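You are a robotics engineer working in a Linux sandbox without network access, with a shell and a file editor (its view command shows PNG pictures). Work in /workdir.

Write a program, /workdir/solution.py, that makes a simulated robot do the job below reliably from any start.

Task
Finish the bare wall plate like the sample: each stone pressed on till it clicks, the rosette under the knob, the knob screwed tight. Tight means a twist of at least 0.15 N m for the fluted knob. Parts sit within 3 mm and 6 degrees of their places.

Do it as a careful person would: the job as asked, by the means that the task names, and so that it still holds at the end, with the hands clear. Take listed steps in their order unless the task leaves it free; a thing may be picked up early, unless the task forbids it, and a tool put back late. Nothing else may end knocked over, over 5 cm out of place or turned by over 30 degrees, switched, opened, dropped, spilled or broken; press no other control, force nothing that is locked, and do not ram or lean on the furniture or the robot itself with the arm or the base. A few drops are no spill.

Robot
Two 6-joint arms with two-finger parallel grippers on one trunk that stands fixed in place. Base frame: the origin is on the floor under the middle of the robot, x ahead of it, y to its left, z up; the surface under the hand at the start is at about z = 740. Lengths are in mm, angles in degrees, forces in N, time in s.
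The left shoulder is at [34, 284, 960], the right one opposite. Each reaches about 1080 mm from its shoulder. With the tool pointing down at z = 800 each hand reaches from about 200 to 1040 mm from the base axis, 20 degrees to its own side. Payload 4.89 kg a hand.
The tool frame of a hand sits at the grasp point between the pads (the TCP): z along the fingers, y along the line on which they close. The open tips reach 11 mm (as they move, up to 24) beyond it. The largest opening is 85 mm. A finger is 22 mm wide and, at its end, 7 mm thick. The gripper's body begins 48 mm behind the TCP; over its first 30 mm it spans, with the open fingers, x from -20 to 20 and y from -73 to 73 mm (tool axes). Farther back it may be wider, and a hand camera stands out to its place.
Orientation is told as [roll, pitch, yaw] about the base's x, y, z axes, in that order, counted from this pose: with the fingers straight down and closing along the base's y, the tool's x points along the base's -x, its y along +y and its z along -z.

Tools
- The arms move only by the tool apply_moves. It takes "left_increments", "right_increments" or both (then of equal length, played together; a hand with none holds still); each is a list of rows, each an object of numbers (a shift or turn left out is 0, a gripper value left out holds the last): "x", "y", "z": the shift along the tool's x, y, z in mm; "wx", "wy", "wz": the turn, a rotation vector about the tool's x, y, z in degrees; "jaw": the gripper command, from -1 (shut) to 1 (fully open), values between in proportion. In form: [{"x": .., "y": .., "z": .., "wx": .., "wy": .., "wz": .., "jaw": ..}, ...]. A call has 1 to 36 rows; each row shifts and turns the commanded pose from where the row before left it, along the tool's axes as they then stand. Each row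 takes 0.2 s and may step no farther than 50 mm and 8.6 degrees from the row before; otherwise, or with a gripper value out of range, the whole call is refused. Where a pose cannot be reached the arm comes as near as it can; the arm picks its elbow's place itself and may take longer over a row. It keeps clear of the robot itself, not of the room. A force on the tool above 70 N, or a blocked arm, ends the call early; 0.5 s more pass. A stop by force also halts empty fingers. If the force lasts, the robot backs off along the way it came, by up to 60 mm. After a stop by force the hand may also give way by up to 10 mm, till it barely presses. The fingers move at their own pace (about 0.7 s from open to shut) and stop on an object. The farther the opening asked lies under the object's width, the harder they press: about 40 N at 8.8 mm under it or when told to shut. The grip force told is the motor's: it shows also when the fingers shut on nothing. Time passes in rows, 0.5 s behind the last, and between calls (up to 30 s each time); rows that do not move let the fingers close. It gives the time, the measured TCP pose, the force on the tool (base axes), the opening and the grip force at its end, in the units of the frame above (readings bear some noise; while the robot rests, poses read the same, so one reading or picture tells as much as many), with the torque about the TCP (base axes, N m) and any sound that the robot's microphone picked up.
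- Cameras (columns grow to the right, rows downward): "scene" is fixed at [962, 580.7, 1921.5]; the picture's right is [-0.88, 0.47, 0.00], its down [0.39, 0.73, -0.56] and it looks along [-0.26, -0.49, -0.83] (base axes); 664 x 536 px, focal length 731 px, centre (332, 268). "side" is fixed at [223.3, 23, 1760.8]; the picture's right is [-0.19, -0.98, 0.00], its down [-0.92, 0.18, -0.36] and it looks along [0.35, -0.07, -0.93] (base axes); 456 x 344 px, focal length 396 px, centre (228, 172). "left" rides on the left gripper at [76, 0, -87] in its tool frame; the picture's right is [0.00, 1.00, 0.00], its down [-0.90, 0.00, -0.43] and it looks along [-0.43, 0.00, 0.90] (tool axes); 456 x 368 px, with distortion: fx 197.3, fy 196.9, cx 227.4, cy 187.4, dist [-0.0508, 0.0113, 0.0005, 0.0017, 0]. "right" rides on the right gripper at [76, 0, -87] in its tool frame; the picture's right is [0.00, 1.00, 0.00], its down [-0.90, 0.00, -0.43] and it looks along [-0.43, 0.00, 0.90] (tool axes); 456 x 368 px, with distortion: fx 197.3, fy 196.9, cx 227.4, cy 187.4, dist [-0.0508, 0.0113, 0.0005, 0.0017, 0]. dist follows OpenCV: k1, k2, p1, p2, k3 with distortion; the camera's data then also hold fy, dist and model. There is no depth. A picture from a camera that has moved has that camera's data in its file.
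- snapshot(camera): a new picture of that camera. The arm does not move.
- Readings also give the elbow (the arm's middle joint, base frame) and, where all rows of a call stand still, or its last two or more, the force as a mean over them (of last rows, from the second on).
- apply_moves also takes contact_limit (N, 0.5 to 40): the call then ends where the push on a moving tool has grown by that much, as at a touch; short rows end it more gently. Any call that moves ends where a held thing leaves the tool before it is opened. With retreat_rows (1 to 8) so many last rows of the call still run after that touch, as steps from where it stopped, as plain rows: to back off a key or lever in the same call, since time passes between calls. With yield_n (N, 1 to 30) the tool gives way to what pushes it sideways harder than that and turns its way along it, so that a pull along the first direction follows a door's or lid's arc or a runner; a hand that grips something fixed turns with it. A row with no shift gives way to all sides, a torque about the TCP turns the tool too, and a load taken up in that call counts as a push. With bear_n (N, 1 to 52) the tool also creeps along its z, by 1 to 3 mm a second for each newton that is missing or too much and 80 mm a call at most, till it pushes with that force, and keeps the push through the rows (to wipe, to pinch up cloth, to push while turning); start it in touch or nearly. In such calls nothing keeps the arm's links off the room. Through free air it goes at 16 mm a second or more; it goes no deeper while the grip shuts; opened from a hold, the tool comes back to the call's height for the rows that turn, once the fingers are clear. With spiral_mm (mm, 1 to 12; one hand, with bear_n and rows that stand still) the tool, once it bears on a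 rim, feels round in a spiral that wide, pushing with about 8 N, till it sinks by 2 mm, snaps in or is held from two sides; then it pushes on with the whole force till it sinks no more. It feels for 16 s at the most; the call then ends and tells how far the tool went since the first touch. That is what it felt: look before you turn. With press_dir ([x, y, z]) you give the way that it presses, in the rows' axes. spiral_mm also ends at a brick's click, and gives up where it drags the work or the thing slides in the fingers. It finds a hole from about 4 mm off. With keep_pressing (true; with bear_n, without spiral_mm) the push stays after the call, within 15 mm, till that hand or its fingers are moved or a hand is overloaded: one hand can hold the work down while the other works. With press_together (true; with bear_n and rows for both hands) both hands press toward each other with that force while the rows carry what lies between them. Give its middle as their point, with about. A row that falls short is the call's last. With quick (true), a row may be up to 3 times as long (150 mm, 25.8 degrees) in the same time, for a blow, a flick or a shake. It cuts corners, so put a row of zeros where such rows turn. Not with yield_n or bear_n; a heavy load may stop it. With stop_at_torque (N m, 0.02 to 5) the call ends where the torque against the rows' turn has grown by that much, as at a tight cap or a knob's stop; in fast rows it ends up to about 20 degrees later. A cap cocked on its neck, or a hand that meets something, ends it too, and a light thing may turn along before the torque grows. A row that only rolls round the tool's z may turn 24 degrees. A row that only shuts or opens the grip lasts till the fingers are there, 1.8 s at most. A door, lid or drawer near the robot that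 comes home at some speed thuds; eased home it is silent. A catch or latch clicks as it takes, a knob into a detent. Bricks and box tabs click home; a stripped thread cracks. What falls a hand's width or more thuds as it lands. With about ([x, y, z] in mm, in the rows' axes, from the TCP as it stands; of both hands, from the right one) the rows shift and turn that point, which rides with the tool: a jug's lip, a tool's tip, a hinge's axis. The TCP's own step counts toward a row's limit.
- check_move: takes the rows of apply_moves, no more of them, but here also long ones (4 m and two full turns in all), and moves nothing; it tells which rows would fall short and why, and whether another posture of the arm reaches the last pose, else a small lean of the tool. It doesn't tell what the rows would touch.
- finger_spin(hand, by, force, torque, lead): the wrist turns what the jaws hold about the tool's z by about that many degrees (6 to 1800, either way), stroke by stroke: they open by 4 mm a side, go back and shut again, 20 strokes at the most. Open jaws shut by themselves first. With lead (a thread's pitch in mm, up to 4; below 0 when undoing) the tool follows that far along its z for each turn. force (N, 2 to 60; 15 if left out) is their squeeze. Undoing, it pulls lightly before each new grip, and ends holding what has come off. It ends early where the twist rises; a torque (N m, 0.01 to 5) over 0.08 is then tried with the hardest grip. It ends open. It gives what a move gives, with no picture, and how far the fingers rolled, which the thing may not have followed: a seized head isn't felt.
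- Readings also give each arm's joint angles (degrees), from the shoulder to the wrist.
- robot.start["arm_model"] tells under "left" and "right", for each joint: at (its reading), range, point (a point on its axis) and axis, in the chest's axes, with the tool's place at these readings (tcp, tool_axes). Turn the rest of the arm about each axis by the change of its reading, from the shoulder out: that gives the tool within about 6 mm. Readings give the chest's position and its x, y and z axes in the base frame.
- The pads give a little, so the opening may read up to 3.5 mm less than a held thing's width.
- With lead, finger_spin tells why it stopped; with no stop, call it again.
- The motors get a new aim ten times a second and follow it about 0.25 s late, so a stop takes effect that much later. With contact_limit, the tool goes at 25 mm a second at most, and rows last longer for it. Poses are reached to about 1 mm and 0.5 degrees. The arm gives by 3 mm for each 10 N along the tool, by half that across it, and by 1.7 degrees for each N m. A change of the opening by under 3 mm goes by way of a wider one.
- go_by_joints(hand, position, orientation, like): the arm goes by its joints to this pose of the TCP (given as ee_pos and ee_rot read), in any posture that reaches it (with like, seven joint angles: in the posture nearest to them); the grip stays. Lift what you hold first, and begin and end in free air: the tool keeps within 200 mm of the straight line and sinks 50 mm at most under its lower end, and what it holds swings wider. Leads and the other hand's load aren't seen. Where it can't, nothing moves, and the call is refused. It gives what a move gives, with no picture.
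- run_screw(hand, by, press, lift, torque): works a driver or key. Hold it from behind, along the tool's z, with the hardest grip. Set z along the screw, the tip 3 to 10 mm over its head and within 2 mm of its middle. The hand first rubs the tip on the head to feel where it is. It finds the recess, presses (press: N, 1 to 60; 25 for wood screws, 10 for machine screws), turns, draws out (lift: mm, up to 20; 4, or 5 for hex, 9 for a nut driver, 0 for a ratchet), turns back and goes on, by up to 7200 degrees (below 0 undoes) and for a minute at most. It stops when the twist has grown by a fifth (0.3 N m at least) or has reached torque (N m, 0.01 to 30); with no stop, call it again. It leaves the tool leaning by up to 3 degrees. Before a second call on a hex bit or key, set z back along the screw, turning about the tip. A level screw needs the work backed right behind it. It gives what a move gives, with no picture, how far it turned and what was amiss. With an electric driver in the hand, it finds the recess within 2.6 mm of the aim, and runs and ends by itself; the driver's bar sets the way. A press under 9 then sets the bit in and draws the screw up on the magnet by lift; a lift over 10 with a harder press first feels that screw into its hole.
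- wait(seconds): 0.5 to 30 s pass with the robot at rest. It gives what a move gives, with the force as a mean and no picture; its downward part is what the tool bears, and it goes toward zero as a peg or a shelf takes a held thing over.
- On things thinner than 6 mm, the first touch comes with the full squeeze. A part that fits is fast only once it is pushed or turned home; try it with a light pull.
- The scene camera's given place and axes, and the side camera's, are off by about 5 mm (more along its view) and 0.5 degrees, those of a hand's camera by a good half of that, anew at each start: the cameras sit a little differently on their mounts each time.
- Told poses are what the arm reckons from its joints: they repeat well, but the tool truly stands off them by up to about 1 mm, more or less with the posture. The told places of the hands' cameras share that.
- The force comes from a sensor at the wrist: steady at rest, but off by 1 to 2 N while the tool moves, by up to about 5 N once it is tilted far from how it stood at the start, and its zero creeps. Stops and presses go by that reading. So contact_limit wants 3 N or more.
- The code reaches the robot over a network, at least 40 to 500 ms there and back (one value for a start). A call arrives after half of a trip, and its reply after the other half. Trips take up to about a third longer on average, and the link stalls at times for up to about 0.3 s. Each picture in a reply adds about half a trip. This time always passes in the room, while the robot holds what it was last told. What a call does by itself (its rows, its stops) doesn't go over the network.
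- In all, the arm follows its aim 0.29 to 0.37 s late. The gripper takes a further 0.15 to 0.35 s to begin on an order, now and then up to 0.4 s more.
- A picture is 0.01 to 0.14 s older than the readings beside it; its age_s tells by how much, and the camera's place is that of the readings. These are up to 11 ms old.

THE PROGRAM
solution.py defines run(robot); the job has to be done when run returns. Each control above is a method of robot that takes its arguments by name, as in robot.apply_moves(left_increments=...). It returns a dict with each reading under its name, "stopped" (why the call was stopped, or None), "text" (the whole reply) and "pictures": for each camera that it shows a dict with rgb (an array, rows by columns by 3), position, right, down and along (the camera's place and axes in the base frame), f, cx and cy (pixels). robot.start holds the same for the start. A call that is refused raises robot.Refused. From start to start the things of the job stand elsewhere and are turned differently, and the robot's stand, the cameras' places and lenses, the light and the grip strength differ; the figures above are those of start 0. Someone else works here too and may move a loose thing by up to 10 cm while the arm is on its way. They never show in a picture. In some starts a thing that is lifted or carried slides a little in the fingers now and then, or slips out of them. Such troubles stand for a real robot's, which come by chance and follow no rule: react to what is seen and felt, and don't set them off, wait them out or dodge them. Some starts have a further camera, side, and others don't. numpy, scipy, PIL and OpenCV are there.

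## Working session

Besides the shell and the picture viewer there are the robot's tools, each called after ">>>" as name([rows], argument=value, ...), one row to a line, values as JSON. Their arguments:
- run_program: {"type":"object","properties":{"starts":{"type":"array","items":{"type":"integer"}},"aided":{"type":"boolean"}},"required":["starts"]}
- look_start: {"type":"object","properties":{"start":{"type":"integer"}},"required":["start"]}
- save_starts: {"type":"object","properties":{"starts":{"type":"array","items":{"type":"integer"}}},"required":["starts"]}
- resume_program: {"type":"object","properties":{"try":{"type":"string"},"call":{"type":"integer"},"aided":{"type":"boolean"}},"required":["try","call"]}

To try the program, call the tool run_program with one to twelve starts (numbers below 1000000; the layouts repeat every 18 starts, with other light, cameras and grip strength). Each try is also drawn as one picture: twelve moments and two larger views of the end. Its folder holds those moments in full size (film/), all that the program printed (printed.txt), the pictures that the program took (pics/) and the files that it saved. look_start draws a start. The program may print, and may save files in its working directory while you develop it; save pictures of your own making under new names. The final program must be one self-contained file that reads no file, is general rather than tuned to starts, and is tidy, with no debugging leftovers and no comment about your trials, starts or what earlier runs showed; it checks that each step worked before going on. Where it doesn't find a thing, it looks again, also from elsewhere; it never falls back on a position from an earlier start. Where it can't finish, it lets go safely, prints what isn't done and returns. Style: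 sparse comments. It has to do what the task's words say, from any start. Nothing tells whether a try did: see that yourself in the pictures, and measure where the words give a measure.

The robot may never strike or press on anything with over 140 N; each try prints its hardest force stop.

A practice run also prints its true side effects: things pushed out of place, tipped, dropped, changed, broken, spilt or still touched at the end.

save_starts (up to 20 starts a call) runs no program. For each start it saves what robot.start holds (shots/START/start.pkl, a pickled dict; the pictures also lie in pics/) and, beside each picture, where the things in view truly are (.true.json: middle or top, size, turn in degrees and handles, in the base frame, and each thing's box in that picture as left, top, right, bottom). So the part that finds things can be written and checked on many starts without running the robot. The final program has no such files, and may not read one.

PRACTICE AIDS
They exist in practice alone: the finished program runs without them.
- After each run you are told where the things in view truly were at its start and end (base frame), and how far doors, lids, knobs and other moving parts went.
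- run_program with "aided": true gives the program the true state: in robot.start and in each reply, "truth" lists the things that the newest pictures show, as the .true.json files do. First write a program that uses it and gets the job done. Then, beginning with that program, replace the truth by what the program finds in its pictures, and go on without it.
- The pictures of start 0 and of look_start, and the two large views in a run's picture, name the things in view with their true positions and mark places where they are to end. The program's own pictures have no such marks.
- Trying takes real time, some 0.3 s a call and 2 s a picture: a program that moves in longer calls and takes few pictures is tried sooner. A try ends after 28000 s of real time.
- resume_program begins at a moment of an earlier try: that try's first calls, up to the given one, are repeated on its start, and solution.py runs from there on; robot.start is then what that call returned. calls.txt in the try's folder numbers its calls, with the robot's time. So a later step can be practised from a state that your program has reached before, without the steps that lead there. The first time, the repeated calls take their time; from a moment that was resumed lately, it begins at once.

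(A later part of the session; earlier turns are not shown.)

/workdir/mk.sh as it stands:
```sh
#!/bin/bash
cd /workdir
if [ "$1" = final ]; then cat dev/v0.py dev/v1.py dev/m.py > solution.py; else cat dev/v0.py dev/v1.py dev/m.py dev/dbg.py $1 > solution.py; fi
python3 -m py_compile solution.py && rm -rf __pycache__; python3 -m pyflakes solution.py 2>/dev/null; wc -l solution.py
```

```bash
cd /workdir && sed -n 430,840p dev/m.py
```

```text
        failed = [yaw for xy, yaw in self.bad_grips if np.linalg.norm(xy - point[:2]) < 6]
        for turn in np.arange(-90, 91, 7.5) if yaws is None else wrapped(np.array(yaws) - bearing, 360):
            pose = holding(point, in_hand, bearing + turn, lean)
            if abs(turn) < 110 and arm.reaches(pose):
                room = self.room(arm, pose, opening, ignored)
                cost = max(AMPLE_ROOM - room, 0) ** 2 + 0.03 * abs(pose.yaw)
                cost += 25 * sum(abs(wrapped(pose.yaw - yaw, 180)) < 25 for yaw in failed)
                if room > least_room and cost < best[0]:
                    best = (cost, pose)
        return best

    def upright_pose(self, arm, kind, foot, lean, spare, ignored=None):
        return self.best_pose(arm, foot, foot_in_hand(kind, lean), lean, 2 * SHAPES[kind].radius + spare, ignored)

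    def plan(self, part, foot, leans):
        """The arm and lean that best take the part to that place, or None."""
        best = (np.inf, None)
        for lean in leans:
            for arm in self.arms:
                cost = 0.6 * lean + 3 * (arm is not self.active)
                for place, spare in ((at_height(part.xy, self.level()), PICK_SPARE), (foot, RELEASE_SPARE)):
                    if cost < best[0]:
                        cost += self.upright_pose(arm, part.kind, place, lean, spare, part)[0]
                if cost < best[0]:
                    best = (cost, (arm, lean))
        return best[1]

    def free_spots(self, near):
        """Clear places on the table within easy reach of both hands, the best first."""
        spots = np.stack(np.meshgrid(np.arange(450, 740, 20.0), np.arange(-300, 301, 20.0)), -1).reshape(-1, 2)
        gaps = [np.linalg.norm(spots - part.xy, axis=1) - SHAPES[part.kind].radius for part in self.parts]
        gaps += [np.linalg.norm(spots - self.plate.centre, axis=1) - PLATE_RADIUS,
                 self.easel.distance(at_height(spots, self.level())) - 100]
        gaps += [EASY_REACH + 40 - np.linalg.norm(spots - arm.base[:2], axis=1) for arm in self.arms]
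        cost = 20 * np.maximum(70 - np.min(gaps, 0), 0) + np.linalg.norm(spots - near[:2], axis=1)
        return at_height(spots[cost.argsort()], self.level())

    def next_stone(self):
        """A loose stone and its peg, paired so that no hand has to stretch more than it must."""
        free = [peg for peg in range(len(PEGS)) if peg not in self.stones]
        stones, pegs = self.loose(), self.plate.pegs()

        def strain(arm, stone, peg):
            far = max(np.linalg.norm(xy - arm.base[:2]) for xy in (stone.xy, pegs[peg]))
            return max(far - EASY_REACH, 0) ** 2 + 0.01 * far + 1e7 * (stone.kind != self.wanted[peg])

        costs = np.array([[[strain(arm, stone, peg) for arm in self.arms] for peg in free] for stone in stones])
        pairs = [pair for pair in zip(*linear_sum_assignment(costs.min(2))) if costs[pair].min() < 1e7]
        pairs.sort(key=lambda pair: (self.arms[costs[pair].argmin()] is not self.active, free[pair[1]] // 4))
        i, j = pairs[self.setbacks // 2 % len(pairs)]
        return stones[i], free[j]

    # Handling

    def sight(self, arm, part, lean):
        """Looks closely at a part before it is gripped. Returns it, as now seen, and the pose that grips it."""
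        kind = part.kind
        for _ in range(3):
            pose = self.upright_pose(arm, kind, at_height(part.xy, self.level()), lean, PICK_SPARE, part)[1]
            if pose is None:
                raise Trouble(f"there is no room to grip the {kind} part")
            self.travel(arm, pose.shifted(LIFT * UP), 2 * SHAPES[kind].radius + 30)
            view, expected = arm.look(), part.xy
            self.parts.remove(part)
            self.notice(view)
            near = [p.xy for p in self.parts if p.kind == kind and np.linalg.norm(p.xy - expected) < 35]
            xy = min(near, key=lambda xy: np.linalg.norm(xy - expected), default=expected)
            seen = stance([view], kind, xy, self.level(), flat=True)
            if not near and seen.match < GOOD_MATCH:
                raise Trouble(f"the {kind} part is no longer where it was seen")
            part = Part(kind, xy if near else seen.middle[:2], float(np.linalg.norm(seen.middle - view.origin)))
            self.parts = [p for p in self.parts if np.linalg.norm(p.xy - part.xy) > 14] + [part]
            if np.linalg.norm(part.xy - expected) < 14:
                break
        xy = fit_part(view, kind, part.xy, self.level())
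        if xy is None or seen.axis[2] < 1 or kind == "knob":
            seen = self.identify(arm, part)
            if seen and seen.axis[2] < 1:
                self.put_right(seen, self.level(), part)
                raise Trouble(f"a {seen.kind} part had fallen over")
            if not seen or seen.kind != kind:
                raise Trouble(f"the {kind} part could not be made out")
        part.xy = xy if xy is not None and np.linalg.norm(xy - seen.middle[:2]) < 5 else seen.middle[:2]
        return part, holding(at_height(part.xy, self.level()), foot_in_hand(kind, lean), pose.yaw, lean)

    def close_on(self, arm, kind, place, pose, opening, slack):
        """Comes down on the part at that place and shuts the fingers; they may be held up by slack."""
        above = pose.shifted((self.level(LIFT) - pose.place(finger_points(opening, 1))[:, 2].min()) * UP)
        self.travel(arm, above, opening)
        arm.settle(above, 1.2)
        if not arm.move(pose, contact_limit=TOUCH):
            arm.settle(pose, 1.0)
        if arm.pose().position[2] < pose.position[2] + slack:
            arm.grip(0)
            if arm.grips():
                return
            arm.grip(opening)
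        self.bad_grips.append((place[:2], pose.yaw))
        raise Trouble(f"the fingers did not get hold of the {kind} part")

    def lift(self, arm):
        self.rise(arm, LIFT + SHAPES[arm.hold.kind].grip)
        arm.check_hold()

    def pick(self, arm, part, lean):
        self.use(arm)
        part, pose = self.sight(arm, part, lean)
        kind, foot = part.kind, at_height(part.xy, self.level())
        if self.room(arm, pose, 2 * SHAPES[kind].radius + PICK_SPARE, part) < 3:
            pose = self.upright_pose(arm, kind, foot, lean, PICK_SPARE, part)[1] or pose
        self.close_on(arm, kind, foot, pose, 2 * SHAPES[kind].radius + PICK_SPARE, 2.5)
        now = arm.pose()
        arm.hold = Hold(kind, lean, now.axes.T @ (foot - now.position) * [1, 0, 1])
        if not arm.grips_across(kind):
            self.bad_grips.append((part.xy, pose.yaw))
            self.let_go(arm)
            raise Trouble(f"the {kind} part did not sit right in the fingers")
        self.parts.remove(part)
        self.lift(arm)

    def let_go(self, arm, spare=RELEASE_SPARE):
        width = max(arm.read("gripper_width"), 2 * SHAPES[arm.hold.kind].radius)
        arm.hold = None
        arm.grip(width + spare)
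        self.rise(arm)

    def set_down(self, arm, spots):
        """Puts the held part on the table, at the first of these places where the hand has room."""
        hold, best = arm.hold, (np.inf, None)
        for spot in spots[::4]:
            found = self.best_pose(arm, spot, hold.foot, hold.lean, 2 * SHAPES[hold.kind].radius + 18)
            best = min(best, found, key=lambda option: option[0])
            if best[0] < 3:
                break
        if best[1] is None:
            raise Trouble(f"there is no room to put the {hold.kind} part down")
        self.travel(arm, best[1].shifted(LIFT * UP))
        return self.lower(arm)

    def lower(self, arm):
        """Lowers the held part till it touches, and lets go."""
        arm.move(arm.pose().shifted((-self.height(arm) - 12) * UP), contact_limit=TOUCH)
        arm.check_hold()
        part = Part(arm.hold.kind, arm.foot()[:2], np.inf)
        self.parts.append(part)
        self.let_go(arm, 18)
        return part

    def is_fast(self, arm):
        """Tries the held part with a light pull."""
        pose = arm.pose()
        resisted = arm.move(*(pose.shifted(k * UP) for k in np.arange(0.7, 7, 0.7)), contact_limit=TUG)
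        arm.check_hold()
        return bool(resisted) and arm.pose().position[2] < pose.position[2] + 4

    def ways_to_take(self, arm, seen, floor, ignored):
        """For a part that lies anyhow: cost, pose, opening and hold of each grip. The hold's lean rights it."""
        shape = SHAPES[seen.kind]
        for yaw in arm.bearing(seen.middle) + np.arange(-100, 101, 10.0):
            along, across = turned(seen.axis[:2], -yaw)
            square = np.sqrt(max(1 - across ** 2, 0))
            width = 2 * shape.radius * square + shape.height * abs(across)
            tilt = np.degrees(np.arctan2(along, seen.axis[2]))
            for lean in TIPPING_LEANS:
                in_hand = middle_in_hand(width, lean, min(seen.middle[2] - floor - 2, 9))
                cost, pose = self.best_pose(arm, seen.middle, in_hand, lean, width + 11, ignored, [yaw], -9)
                if pose is not None:
                    axis = pose.axes.T @ seen.axis
                    ends = np.clip(lean + tilt + np.array([-360, 0, 360]), TIPPING_LEANS[0], TIPPING_LEANS[-1])
                    end = max((Pose(seen.middle, yaw, end) for end in ends), key=lambda p: p.axes[2] @ axis)
                    left = np.degrees(np.arccos(np.clip(end.axes[2] @ axis, -1, 1)))
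                    cost += 0.5 * left + 0.1 * abs(lean) + 300 * (across * square) ** 2 + 3 * (arm is not self.active)
                    hold = Hold(seen.kind, end.lean, in_hand - end.axes.T @ UP * shape.height / 2)
                    yield cost, arm, pose, width + 11, hold

    def put_right(self, seen, floor, part=None):
        """Takes a part that lies anyhow to a free place on the table. False if it is fast where it is."""
        ways = [way for arm in self.arms for way in self.ways_to_take(arm, seen, floor, part)]
        if not ways:
            raise Trouble(f"no hand can get at the {seen.kind} part")
        _, arm, pose, opening, hold = min(ways, key=lambda way: way[0])
        self.use(arm)
        self.close_on(arm, seen.kind, seen.middle, pose, opening, 6)
        arm.hold = hold
        if part is None and self.is_fast(arm):
            self.bad_grips.append((seen.middle[:2], pose.yaw))
            self.let_go(arm)
            return False
        self.parts = [p for p in self.parts if p is not part]
        self.lift(arm)
        self.set_down(arm, self.free_spots(seen.middle))
        return True

    def fetch(self, part, foot, leans):
        """Picks the part up so that it can be put at that place, by way of the table if no one grip does it."""
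        plan = self.plan(part, foot, leans)
        if plan is None:
            spots = self.free_spots(part.xy)
            if (first := self.plan(part, spots[0], LEANS)) is None:
                middle = at_height(part.xy, self.level(SHAPES[part.kind].height / 2))
                self.put_right(Stance(part.kind, UP, middle), self.level(), part)
                raise Trouble(f"the {part.kind} part was hard to get at")
            self.pick(first[0], part, first[1])
            part = self.set_down(first[0], spots)
            if (plan := self.plan(part, foot, leans)) is None:
                raise Trouble(f"no hand can put the {part.kind} part in its place")
        self.pick(plan[0], part, plan[1])
        return plan[0]

    def aim(self, arm, ring, seat):
        """Measures the plate and the grip from above. Returns the yaw to come down with, and the view."""
        hold = arm.hold

        def best():
            pose = self.upright_pose(arm, hold.kind, self.on_plate(ring, seat), hold.lean, RELEASE_SPARE)[1]
            if pose is None:
                raise Trouble(f"there is no room to put the {hold.kind} part on")
            return pose

        pose, expected = best(), self.on_plate(ring, seat)
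        view = self.view_plate(arm, pose.shifted((LIFT - seat) * UP))
        foot = arm.foot()
        if (xy := fit_part(view, hold.kind, foot[:2], foot[2])) is not None:
            hold.foot = hold.foot + arm.pose().axes.T @ at_height(xy - foot[:2], 0) * [1, 0, 1]
        elif not self.setbacks:
            raise Trouble(f"the {hold.kind} part does not sit well in the fingers")
        return (best() if np.linalg.norm(self.on_plate(ring, seat) - expected) > 8 else pose).yaw, view

    def over(self, arm, ring, height, yaw):
        return holding(self.on_plate(ring, height), arm.hold.foot, yaw, arm.hold.lean)

    def come_close(self, arm, ring, height, yaw):
        """Brings the held part's foot down to that height over a peg or the stud."""
        above, goal = self.over(arm, ring, LIFT, yaw), self.over(arm, ring, height, yaw)
        if arm.miss(above) > 4 or abs(arm.pose().yaw - yaw) > 3:
            self.travel(arm, above)
        if not arm.move(goal, contact_limit=TOUCH):
            arm.settle(goal, 0.8)
        arm.check_hold()

    def feel_in(self, arm, force):
        down = arm.pose().axes.T @ -UP
        arm.play([{}] * 8, bear_n=force, spiral_mm=4, press_dir=down.tolist())
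        arm.check_hold()

    def recover(self):
        """Gets the hand up and empty after a setback."""
        arm = self.active
        if not self.ready:
            return
        self.inspection_due = True
        self.rise(arm)
        if arm.hold and arm.grips():
            self.set_down(arm, self.free_spots(arm.foot()))
        arm.hold = None
        self.travel(arm, arm.pose().shifted(30 * UP), FULL_OPENING)
        self.notice(arm.look())

    # The steps of the job

    def set_stone(self):
        stone, peg = self.next_stone()
        arm = self.fetch(stone, self.on_plate(peg, PLATE_FLOOR), LEANS)
        arm.heard = ""
        for _ in range(2):
            yaw, _ = self.aim(arm, peg, PLATE_FLOOR)
            self.come_close(arm, peg, PEG_TOP + 2, yaw)
            if "snap" not in arm.heard:
                self.feel_in(arm, PRESS)
            if "snap" in arm.heard or self.is_fast(arm):
                break
            self.lift(arm)
        else:
            raise Trouble(f"the {stone.kind} stone did not click")
        self.stones[peg] = stone.kind
        self.let_go(arm)
        if not stone_sits(self.view_plate(arm, arm.pose(), 60, most=65), self.plate, peg, stone.kind):
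            raise Trouble(f"the {stone.kind} stone was not seen on its peg")

    def fit_rosette(self):
        rosette = min(self.loose(), key=lambda part: part.range)
        arm = self.fetch(rosette, self.on_plate(STUD, PLATE_FLOOR), LEANS)
        for _ in range(3):
            _, view = self.aim(arm, STUD, PLATE_FLOOR)
            foot = arm.foot()
            yaw = arm.pose().yaw + wrapped(self.plate.yaw - petal_yaw(view, foot[:2], foot[2]), PETAL_PITCH)
            self.come_close(arm, STUD, STUD_TOP + 3, yaw)
            for force in (TOUCH, 8, 12):
                if self.height(arm) > PLATE_FLOOR + 2:
                    arm.move(self.over(arm, STUD, PLATE_FLOOR - 4, yaw), contact_limit=force)
                    arm.check_hold()
            if self.height(arm) < PLATE_FLOOR + 7:
                break
            self.lift(arm)
        else:
            raise Trouble("the rosette did not go down the stud")
        self.let_go(arm)
        if not rosette_sits(self.view_plate(arm, arm.pose(), FULL_OPENING), self.plate):
            raise Trouble("the rosette does not sit right")
        self.rosette_on = True

    def start_knob(self):
        knob = min(self.loose(), key=lambda part: part.range)
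        arm = self.fetch(knob, self.on_plate(STUD, KNOB_SEAT), [0])
        for _ in range(3):
            yaw, _ = self.aim(arm, STUD, KNOB_SEAT)
            self.come_close(arm, STUD, STUD_TOP + 3, yaw)
            arm.move(self.over(arm, STUD, KNOB_SEAT - 2, yaw), contact_limit=4)
            arm.check_hold()
            if abs(self.height(arm) - KNOB_START) < 1.5:
                return arm, yaw
            self.lift(arm)
        raise Trouble("the knob did not sit on the thread")

    def spin(self, arm, by, torque):
        """Rolls the knob; returns the turns made."""
        arm.take(self.robot.finger_spin(hand=arm.name, by=by, force=15, torque=torque,
                                        lead=THREAD_PITCH if by > 0 else -THREAD_PITCH))
        return abs(arm.reading.get("fingers rolled", by)) / 360

    def resists_twist(self, arm):
        arm.grip(0)
        resisted = arm.grips_across("knob") and arm.play([{"wz": 1.0}] * 30, stop_at_torque=TIGHT)
        arm.grip(2 * SHAPES["knob"].radius + RELEASE_SPARE)
        return bool(resisted)

    def screw_knob(self):
        arm, yaw = self.start_knob()
        start, hold, arm.hold = arm.pose(), arm.hold, None
        travel, turns, stopped = KNOB_START - KNOB_SEAT, 0.0, None
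        self.knob_on = True
        for _ in range(10):
            turns += self.spin(arm, 720, TIGHTEN)
            stopped = arm.reading["stopped"]
            arm.move(Pose(start.position - min(turns * THREAD_PITCH, travel) * UP, yaw), contact_limit=TOUCH)
            if stopped and self.resists_twist(arm):
                self.knob_tight = turns * THREAD_PITCH > 0.7 * travel
                break
            if not stopped and turns * THREAD_PITCH > 2 * travel:
                break
        if not self.knob_tight and not (stopped and turns * THREAD_PITCH > 0.7 * travel):
            for _ in range(4):
                self.spin(arm, -720, 2 * TIGHTEN)
                if arm.grips():
                    arm.hold, self.knob_on = hold, False
                    raise Trouble("the knob did not run down its thread")
        self.rise(arm, LIFT + 20)

    def inspect(self):
        """Checks from several sides what is on the plate, and clears away a part that lies loose on it."""
        arm = self.nearest_arm(self.plate.centre)
        self.use(arm)
        self.view_plate(arm, Pose(self.on_plate(STUD, 85)), FULL_OPENING)
        views = self.views_round(arm, self.plate.centre, (0, 0, 20, -20)[self.setbacks % 4])

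        def sits(peg, colour):
            return any(stone_sits(view, self.plate, peg, colour) for view in views)

        self.stones = {peg: colour for peg, colour in self.stones.items() if sits(peg, colour)}
        for view in views:
            self.notice(view)
        if self.due() and (stray := self.find_stray(arm, views)):
            peg = int(np.linalg.norm(self.plate.pegs() - stray.middle[:2], axis=1).argmin())
            if self.put_right(stray, self.level(PLATE_FLOOR)):
                raise Trouble(f"a {stray.kind} part lay on the plate")
            if self.wanted[peg] != stray.kind or not sits(peg, stray.kind):
                raise Trouble(f"a {stray.kind} part is stuck on the plate")
            self.stones[peg] = stray.kind
        self.inspection_due, self.finished = False, not self.due()

    def next_step(self):
        if not self.ready:
            self.look_around()
        elif self.inspection_due or not self.due():
            self.inspect()
        else:
            {"rosette": self.fit_rosette, "knob": self.screw_knob}.get(self.due()[0], self.set_stone)()

    def attempt(self, step):
        try:
            step()
        except (Trouble, self.robot.Refused) as trouble:
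            print(f"Setback: {trouble}.")
            self.setbacks += 1
            return False
        return True

    def withdraw(self):
        if arm := self.active:
            if arm.hold and arm.grips():
                self.lower(arm)
            arm.hold = None
            arm.move(arm.pose().shifted(30 * UP))
            self.park(arm)

    def finish(self):
        most, shaken = 0, False
        while not self.finished and self.setbacks < MAX_SETBACKS:
            shaken = not self.attempt(self.recover if shaken else self.next_step)
            done = self.ready + len(self.stones) + self.rosette_on + self.knob_on
            if done > most:
                most, self.setbacks = done, 0
        self.attempt(self.withdraw)
        missing = len(PEGS) - len(self.stones)
        undone = ([f"{missing} of the stones"] * (missing > 0) + ["the rosette"] * (not self.rosette_on)
                  + ["tightening the knob" if self.knob_on else "the knob"] * (not self.knob_tight))
        print(f"Not done: {', '.join(undone)}." if undone else "The plate is finished.")


def run(robot):
    Job(robot).finish()
```

```bash
cd /workdir && cat dev/dbg.py dev/x_stress.py dev/lib.py dev/ed.py dev/L.sh; ls runs | tail -30
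```

```text
# ---- debug wrapper ----
import pickle as _pk, sys as _sys, traceback as _tb, time as _time
_log = open("log.txt", "w"); _T = {"truth": [], "n": 0, "t": 0, "job": None}; _snaps = []
def _p(*a):
    _log.write(" ".join(str(np.round(x, 2).tolist()) if isinstance(x, (np.ndarray, float)) else str(x) for x in a) + "\n"); _log.flush()
_print = print
def print(*a):
    _p("PRINT", *a); _print(f"[{_T['n']}]", *a)
def _kind(t): return t["name"].split()[0] if "stone" in t["name"] else t["name"].split()[-1]
class _Robot:
    def __init__(s, r): s._r = r; s.start = r.start; s.Refused = r.Refused
    def __getattr__(s, name):
        f = getattr(s._r, name)
        def call(**k):
            L = f(**k); _T["n"] += 1
            who = [x.name for x in _tb.extract_stack()[:-1] if x.name not in ("call", "play", "look", "move", "_run_code", "_run_module_as_main", "run", "finish", "next_step", "attempt", "<genexpr>", "_run", "<module>")][-3:]
            if name == "snapshot":
                _T["truth"] = L.get("truth", [])
                j = _T["job"]
                _snaps.append(dict(n=_T["n"], who=who, cam=k["camera"], pic=L["pictures"][k["camera"]], truth=_T["truth"], read=_T.get("read"),
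                                   mounts={a.name: a.mount for a in j.arms}, stones=dict(j.stones), plate=j.plate and vars(j.plate).copy(),
                                   easel=j.easel and vars(j.easel).copy(), hold={a.name: a.hold and vars(a.hold).copy() for a in j.arms}))
                odd = [(_kind(t), t["centre"], t["tilt"]) for t in _T["truth"] if t.get("tilt", 0) > 3 and "sample" not in t["name"] and t["centre"][2] < 830]
                _p(_T["n"], "snap", k["camera"], "/".join(who), "pic", len(_snaps) - 1, odd or "")
            else:
                h = k.get("hand") or ("left" if "left_increments" in k else "right")
                _T["read"] = {a: b for a, b in L.items() if a.startswith(("left_", "right_"))}
                ex = {a: b for a, b in L.items() if not a.startswith(("left", "right", "chest", "time", "text", "truth", "pictures", "stopped"))}
                _p(_T["n"], L["time"], h[0], "/".join(who), L[h + "_ee_pos"], L[h + "_ee_rot"], "F", L[h + "_wrist_force"], "Tz", L[h + "_torque"][2], "w", L[h + "_gripper_width"], L[h + "_gripper_force"], (L["stopped"] or "")[:110].replace("stopped in row", "STOP"), ex or "")
            return L
        return call
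_fit_part, _find_plate = fit_part, find_plate
def fit_part(view, kind, xy, foot, *a, **k):
    r = _fit_part(view, kind, xy, foot, *a, **k); who = _sys._getframe(1).f_code.co_name
    if who not in ("rings", "stone_sits"):
        c = [t for t in _T["truth"] if _kind(t) == kind]
        t = min(c, key=lambda t: np.linalg.norm(np.array(t["centre"]) - at_height(xy, foot + 9))) if c else None
        _p("   FIT", who, kind, "moved", None if r is None else r - xy, "err", None if r is None or not t else r - t["centre"][:2], "dz", t and float(foot + SHAPES[kind].height / 2 - t["centre"][2]), t and (t["centre"], t["yaw"], t["tilt"]))
    return r
def find_plate(view, guess, reach, *a, **k):
    r = _find_plate(view, guess, reach, *a, **k); t = [t for t in _T["truth"] if t["name"] == "bare wall plate"]
    _p("   PLATE", reach, *(["FAIL"] if r is None else ["moved", np.append(r.centre - guess.centre, [r.yaw - guess.yaw, r.table - guess.table]), "err", t and np.append(r.centre - t[0]["centre"][:2], wrapped(r.yaw - t[0]["yaw"], 90))]))
    return r
_stance = stance
def stance(views, kind, *a, **k):
    r = _stance(views, kind, *a, **k); t = min([t for t in _T["truth"] if _kind(t) == kind], key=lambda t: np.linalg.norm(t["centre"] - r.middle), default=None)
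    _p("   STANCE", _sys._getframe(1).f_code.co_name, len(views), kind, r.middle, "tilt", round(np.degrees(np.arccos(r.axis[2]))), "match", float(r.match), t and (t["centre"], t["tilt"]))
    return r
def run(robot):
    job = _T["job"] = Job(_Robot(robot)); t0 = _time.time()
    try:
        job.finish()
    finally:
        _pk.dump(_snaps, open("snaps.pkl", "wb")); _print("calls", _T["n"], "real", round(_time.time() - t0))


import random as _random
_rnd = _random.Random(); _drops = {"n": 0, "knob": 0, "rosette": 0}
_aim, _pick = Job.aim, Job.pick
def _aim2(self, arm, ring, seat):
    kind = arm.hold.kind
    gold = kind in ("knob", "rosette")
    if (gold and _drops[kind] < 1) or (not gold and _drops["n"] < 5 and len(self.stones) >= 4 and _rnd.random() < 0.45 and self.setbacks < 3):
        _drops[kind if gold else "n"] += 1
        pose = self.upright_pose(arm, kind, self.on_plate(ring, seat), arm.hold.lean, RELEASE_SPARE)[1]
        if pose is not None:
            spot = self.plate.centre + 122 * _rnd.random() ** (1.0 if gold else 0.5) * heading(_rnd.uniform(0, 360))
            goal = holding(at_height(spot, self.level(LIFT)), arm.hold.foot, pose.yaw, pose.lean)
            d = heading(_rnd.uniform(100, 260)); v = _rnd.choice([3, 15, 30, 45])
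            a, b = goal.shifted(at_height(-d * v * 2.5, 0)), goal.shifted(at_height(d * v * 1.5, 0))
            if min(self.bulk_room(arm, a), self.bulk_room(arm, b)) > 15 and arm.reaches(a):
                self.travel(arm, a)
                s = goal.axes.T @ at_height(d * v, 0); row = dict(x=s[0], y=s[1], z=s[2])
                arm.play([row, dict(row, jaw=0.3), row, row]); arm.hold = None
                raise Trouble(f"TEST drop of {kind} v={v}")
    return _aim(self, arm, ring, seat)
Job.aim = _aim2
_sd = Job.set_down
def _sd2(self, arm, spot):
    r = _sd(self, arm, spot); return r
Job.set_down = _sd2
import pickle,glob,sys,time
exec(open('/workdir/dev/v0.py').read()+open('/workdir/dev/v1.py').read()+open('/workdir/dev/m.py').read())
def kind(t): return t['name'].split()[0] if 'stone' in t['name'] else t['name'].split()[-1]
START=pickle.load(open('/workdir/shots/0/start.pkl','rb'))
class _R: start=START
def snaps(pat):
    for f in sorted(glob.glob(f'/workdir/runs/{pat}/snaps.pkl')):
        for i,d in enumerate(pickle.load(open(f,'rb'))):
            d['run']=f.split('/')[-2]; d['i']=i
            if d['cam'] in ('left','right'):
                a=Arm(_R,d['cam']); a.reading=d['read']; a.mount=d['mounts'][d['cam']]; h=d['hold'][d['cam']]; a.hold=h and Hold(h['kind'],h['lean'],h['foot']); d['arm']=a
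                d['view']=View(d['pic'],a.mount); d['view'].hiding=a.outlines()
            else: d['view']=View(d['pic'])
            yield d
def sheet(ims,cols,out='/workdir/dev/a.png',scale=1):
    ims=[cv2.resize(np.ascontiguousarray(i),None,fx=scale,fy=scale,interpolation=cv2.INTER_CUBIC) for i in ims]
    while len(ims)%cols: ims.append(ims[0]*0)
    cv2.imwrite(out,np.vstack([np.hstack(ims[r:r+cols]) for r in range(0,len(ims),cols)]))
def label(im,t):
    im=np.ascontiguousarray(im); cv2.putText(im,str(t),(3,14),0,0.5,(0,255,255),1); return im
def crop(v,p,H=30,S=5):
    c=v.project(p); M=np.array([[S,0,S*(H-c[0])],[0,S,S*(H-c[1])]],float)
    return cv2.warpAffine(np.ascontiguousarray(v.rgb[...,::-1]),M,(2*H*S,2*H*S),flags=cv2.INTER_CUBIC),M
def sub(s,a,b):
    assert s.count(a)==1,(s.count(a),a)
    return s.replace(a,b)
def between(s,a,b,new):
    i=s.index(a); j=s.index(b,i) if b else len(s)
    return s[:i]+new+s[j:]
L () 
{ 
    awk -v a=$2 -v b=$3 '{ if ($1 ~ /^[0-9]+$/) n=$1; if (n>=a && n<=b) print }' runs/$1/log.txt | cut -c1-${4:-200}
}
006_start0
007_start0
008_start0
009_start11
009_start13
009_start19
009_start30
009_start5
009_start8
010_start0
010_start5
011_start18
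011_start2
011_start3
011_start4
012_start0
012_start2
012_start3
012_start4
012_start7
012_start9
013_start1
013_start10
013_start12
013_start14
013_start15
013_start16
013_start17
013_start6
014_start1
```

```bash
cd /workdir && ls -la runs/014_start1 runs/013_start1 | head -40; ls runs; ./mk.sh dev/x_stress.py
```

```text
runs/013_start1:
total 61424
drwxr-xr-x  4 agent agent     4096 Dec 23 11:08 .
drwxr-xr-x 35 agent agent     4096 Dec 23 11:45 ..
-rw-r--r--  1 agent agent    10118 Jan  1  1970 calls.txt
drwxr-xr-x  2 agent agent     4096 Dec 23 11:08 film
-rw-r--r--  1 agent agent  1300816 Jan  1  1970 film.png
-rw-r--r--  1 agent agent    56758 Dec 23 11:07 log.txt
drwxr-xr-x  2 agent agent    12288 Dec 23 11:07 pics
-rw-r--r--  1 agent agent      559 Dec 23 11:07 printed.txt
-rw-r--r--  1 agent agent 61409752 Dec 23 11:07 snaps.pkl
-rw-r--r--  1 agent agent    75304 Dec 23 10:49 solution.py

runs/014_start1:
total 1380
drwxr-xr-x  3 agent agent    4096 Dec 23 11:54 .
drwxr-xr-x 35 agent agent    4096 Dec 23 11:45 ..
-rw-r--r--  1 agent agent    7700 Jan  1  1970 calls.txt
drwxr-xr-x  2 agent agent    4096 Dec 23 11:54 film
-rw-r--r--  1 agent agent 1309307 Jan  1  1970 film.png
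-rw-r--r--  1 agent agent       0 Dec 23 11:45 log.txt
-rw-r--r--  1 agent agent     908 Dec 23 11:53 printed.txt
-rw-r--r--  1 agent agent   74665 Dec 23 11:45 solution.py
002_start1
003_start0
005_start0
006_start0
007_start0
008_start0
009_start11
009_start13
009_start19
009_start30
009_start5
009_start8
010_start0
010_start5
011_start18
011_start2
011_start3
011_start4
012_start0
012_start2
012_start3
012_start4
012_start7
012_start9
013_start1
013_start10
013_start12
013_start14
013_start15
013_start16
013_start17
013_start6
014_start1
1615 solution.py
```

```bash
cd /workdir && cat runs/014_start1/printed.txt; tail -5 runs/014_start1/calls.txt; diff <(sed -n 1,1700p runs/014_start1/solution.py) solution.py | head -150
```

```text
{'left_ee_pos': [714.7, -68.5, 810.6], 'left_ee_rot': [0.2, 24.3, -54.1], 'left_wrist_force': [-0.4, 0.4, -1.2], 'left_mean force': [-0.25, 0.38, -1.21], 'left_torque': [-0.06, -0.06, 0.0], 'left_gripper_width': 43.3, 'left_gripper_force': 23.2, 'left_joint angles': [30.2, 81.2, 0.0, 2.3, 61.2, 99.8, -22.1], 'left_elbow': [419.1, 203.0, 1025.1]}
[ 614.7 -148.5  810.6] 0 -24.3 every row is in reach
[ 614.7 -148.5  810.6] -54.1 -24.3 every row is in reach
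[714.7 -68.5 810.6] 0 -24.3 left hand would fall short: row 2 (row 2: joint 3 at its end (1 is at the shoulder); short by 2.0 mm and 7.0 degrees; another posture of the arm reaches the last pose)
[714.7 -68.5 810.6] -54.1 0 every row is in reach
[714.7 -68.5 810.6] -54.1 -45 left hand would fall short: row 1, 2, 3 (row 1: joint 3 at its end (1 is at the shoulder); short by 1.0 mm and 7.0 degrees; no clear posture reaches the last pose from here)
336 569.9 s check_move
337 570.1 s check_move
338 570.3 s check_move
339 570.5 s check_move
340 570.6 s check_move
401c401
<     return xy if match > 0.5 and abs(step[2]) < 1.5 else None
---
>     return xy if match > 0.45 and abs(step[2]) < 2.5 else None
567c567,568
<             kind = "rosette" if hole > np.ptp(np.percentile(face, [10, 90])) else "knob"
---
>             large = area > 0.55 * pixel_area(view, swept(SHAPES["rosette"].pieces[1][1], at_height(xy, table)))
>             kind = "rosette" if large and hole > np.ptp(np.percentile(face, [10, 90])) else "knob"
578c579
<         if free and (0.3 if kind in COLOURS else 0.5) < share < 1.6:
---
>         if free and (0.3 if kind in COLOURS else 0.42) < share < 1.6:
585c586
<     """How a part lies. match is 1 where the pictures show just that."""
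---
>     """How a part lies. score sums the evidence for that; match is its share of the most there could be."""
589c590,591
<     match: float
---
>     score: float = 0.0
>     match: float = 0.0
635c637
<         return Stance(kind, UP, near, 0.0)
---
>         return Stance(kind, UP, near)
639c641
<     return Stance(kind, axis, middle, score / (fit(middle[None, None], axis, np.abs)[0] + 100))
---
>     return Stance(kind, axis, middle, score, score / (fit(middle[None, None], axis, np.abs)[0] + 100))
648c650
<     """How such a part lies near xy: on a flat floor it stands, lies or is upturned, else it may lean anyhow."""
---
>     """How such a part lies near xy. On a flat floor it cannot lean, nor rest any higher."""
649a652
>     profile = np.vstack([piece for _, piece in shape.pieces]) - [shape.height / 2, 0]
652,653c655,656
<         lowest = floor + abs(axis[2]) * shape.height / 2 + np.hypot(*axis[:2]) * shape.radius
<         return [lowest] if flat else lowest + np.arange(-4, 21, 2.0)
---
>         lowest = floor + (profile @ [-axis[2], np.hypot(*axis[:2])]).max()
>         return [lowest] if flat else lowest + np.arange(-3, 22, 2.0)
655,659c658,667
<     tilts = (0, 90, 180) if flat else np.arange(0, 181, 30)
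<     best = best_stance(views, maps, kind, at_height(xy, heights(UP)[0]), np.arange(-18, 19, 1.5),
<                        directions(30, tilts), heights)
<     axes = [axis for axis in directions(10, tilts if flat else np.arange(0, 181, 10)) if axis @ best.axis > 0.85]
<     return best_stance(views, maps, kind, best.middle, np.arange(-4, 4.1, 0.5), axes, heights)
---
>     def axes(step):
>         return directions(step, [tilt for tilt in range(0, 181, step) if not (flat and 0 < tilt < 80)])
> 
>     best = best_stance(views, maps, kind, at_height(xy, heights(UP)[0]), np.arange(-18, 19, 1.5), axes(30), heights)
>     return best_stance(views, maps, kind, best.middle, np.arange(-4, 4.1, 0.5),
>                        [axis for axis in axes(10) if axis @ best.axis > 0.85], heights)
> 
> 
> def likeliest(views, kinds, xy, floor, flat):
>     return max((stance(views, kind, xy, floor, flat) for kind in kinds), key=lambda seen: seen.score)
927,928c935,937
<             path = [p.shifted([line - p.position[0], 0, 0]) for p in (start, goal) if p.position[0] > line] + [goal]
<             room = min(self.bulk_room(arm, pose) for a, b in zip([start] + path, path) for pose in a.steps(b))
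---
>             stops = [p.shifted([line - p.position[0], 0, 0]) for p in (start, goal) if p.position[0] > line] + [goal]
>             path = [arm.drawn_in(pose) for a, b in zip([start] + stops, stops) for pose in a.steps(b)]
>             room = min(self.bulk_room(arm, pose) for pose in path)
953c962,963
<             if not any(p.range < 0.7 * part.range for p in same):
---
>             upturned = part.kind not in COLOURS and any(p.kind in COLOURS and p.kind in self.due() for p in same)
>             if not upturned and not any(p.range < 0.7 * part.range for p in same):
1020a1031,1055
>     def nearest_arm(self, xy):
>         return min(self.arms, key=lambda arm: np.linalg.norm(xy - arm.base[:2]) + 90 * (arm is not self.active))
> 
>     def identify(self, arm, part):
>         """Looks at a part on the table from several sides: what it is and how it lies. None if nothing is there."""
>         self.use(arm)
>         kinds = {*self.due(), "knob"} | ({"rosette"} if not self.rosette_on else set())
>         seen = likeliest(self.views_round(arm, part.xy), sorted(kinds), part.xy, self.level(), flat=True)
>         if seen.match < 0.7 * GOOD_MATCH:
>             self.parts.remove(part)
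>             return None
>         part.kind, part.xy, part.range = seen.kind, seen.middle[:2], 0.0
>         return seen
> 
>     def search(self):
>         """Looks for loose parts ever more thoroughly, a look at a time. An upturned stone shows only its brass."""
>         yield
>         for spots in (MAIN_SURVEY, WIDER_SURVEY):
>             for arm in sorted(self.arms, key=lambda arm: arm is not self.active):
>                 for spot in spots:
>                     yield self.notice(self.survey(arm, spot))
>             for part in [p for p in self.parts if p.kind not in self.due() and p.range > 0]:
>                 yield self.identify(self.nearest_arm(part.xy), part)
>         yield self.notice(self.scene())
> 
1022,1032c1057,1062
<         """The loose parts that can go on next; looks for them if none is known."""
<         arms = sorted(self.arms, key=lambda arm: arm is not self.active)
<         spots = [(arm, spot) for spots in (MAIN_SURVEY, WIDER_SURVEY) for arm in arms for spot in spots]
<         while not (found := [part for part in self.parts if part.kind in self.due()]):
<             for part in self.parts:
<                 part.range = np.inf
<             if not spots:
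<                 self.notice(self.scene())
<                 raise Trouble(f"no loose {' or '.join(self.due())} part was seen on the table")
<             self.notice(self.survey(*spots.pop(0)))
<         return found
---
>         """The loose parts that can go on next."""
>         for _ in self.search():
>             if found := [part for part in self.parts if part.kind in self.due()]:
>                 return found
>         self.parts = []
>         raise Trouble(f"no loose {' or '.join(self.due())} part was seen on the table")
1071,1073c1101,1102
<         def likeliest(views, xy, least):
<             seen = max((stance(views, kind, xy, self.level(PLATE_FLOOR), flat=False) for kind in self.due()),
<                        key=lambda s: s.match)
---
>         def found(views, xy, least):
>             seen = likeliest(views, self.due(), xy, self.level(PLATE_FLOOR), flat=False)
1078,1079c1107,1108
<             if seen := likeliest(views, xy, 0.2):
<                 if seen := likeliest(masked(self.views_round(arm, seen.middle[:2])), seen.middle[:2], GOOD_MATCH):
---
>             if seen := found(views, xy, 0.2):
>                 if seen := found(masked(self.views_round(arm, seen.middle[:2])), seen.middle[:2], GOOD_MATCH):
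1120,1122c1149,1151
<     def free_spot(self, near):
<         """A clear place on the table within easy reach of both hands."""
<         spots = np.stack(np.meshgrid(np.arange(450, 740, 15.0), np.arange(-300, 301, 15.0)), -1).reshape(-1, 2)
---
>     def free_spots(self, near):
>         """Clear places on the table within easy reach of both hands, the best first."""
>         spots = np.stack(np.meshgrid(np.arange(450, 740, 20.0), np.arange(-300, 301, 20.0)), -1).reshape(-1, 2)
1128c1157
<         return at_height(spots[cost.argmin()], self.level())
---
>         return at_height(spots[cost.argsort()], self.level())
1169,1173c1198,1199
<             seen = stance(self.views_round(arm, part.xy), kind, part.xy, self.level(), flat=True)
<             if seen.match < 0.7 * GOOD_MATCH:
<                 self.parts.remove(part)
<                 raise Trouble(f"the {kind} part could not be made out")
<             if seen.axis[2] < 1:
---
>             seen = self.identify(arm, part)
>             if seen and seen.axis[2] < 1:
```

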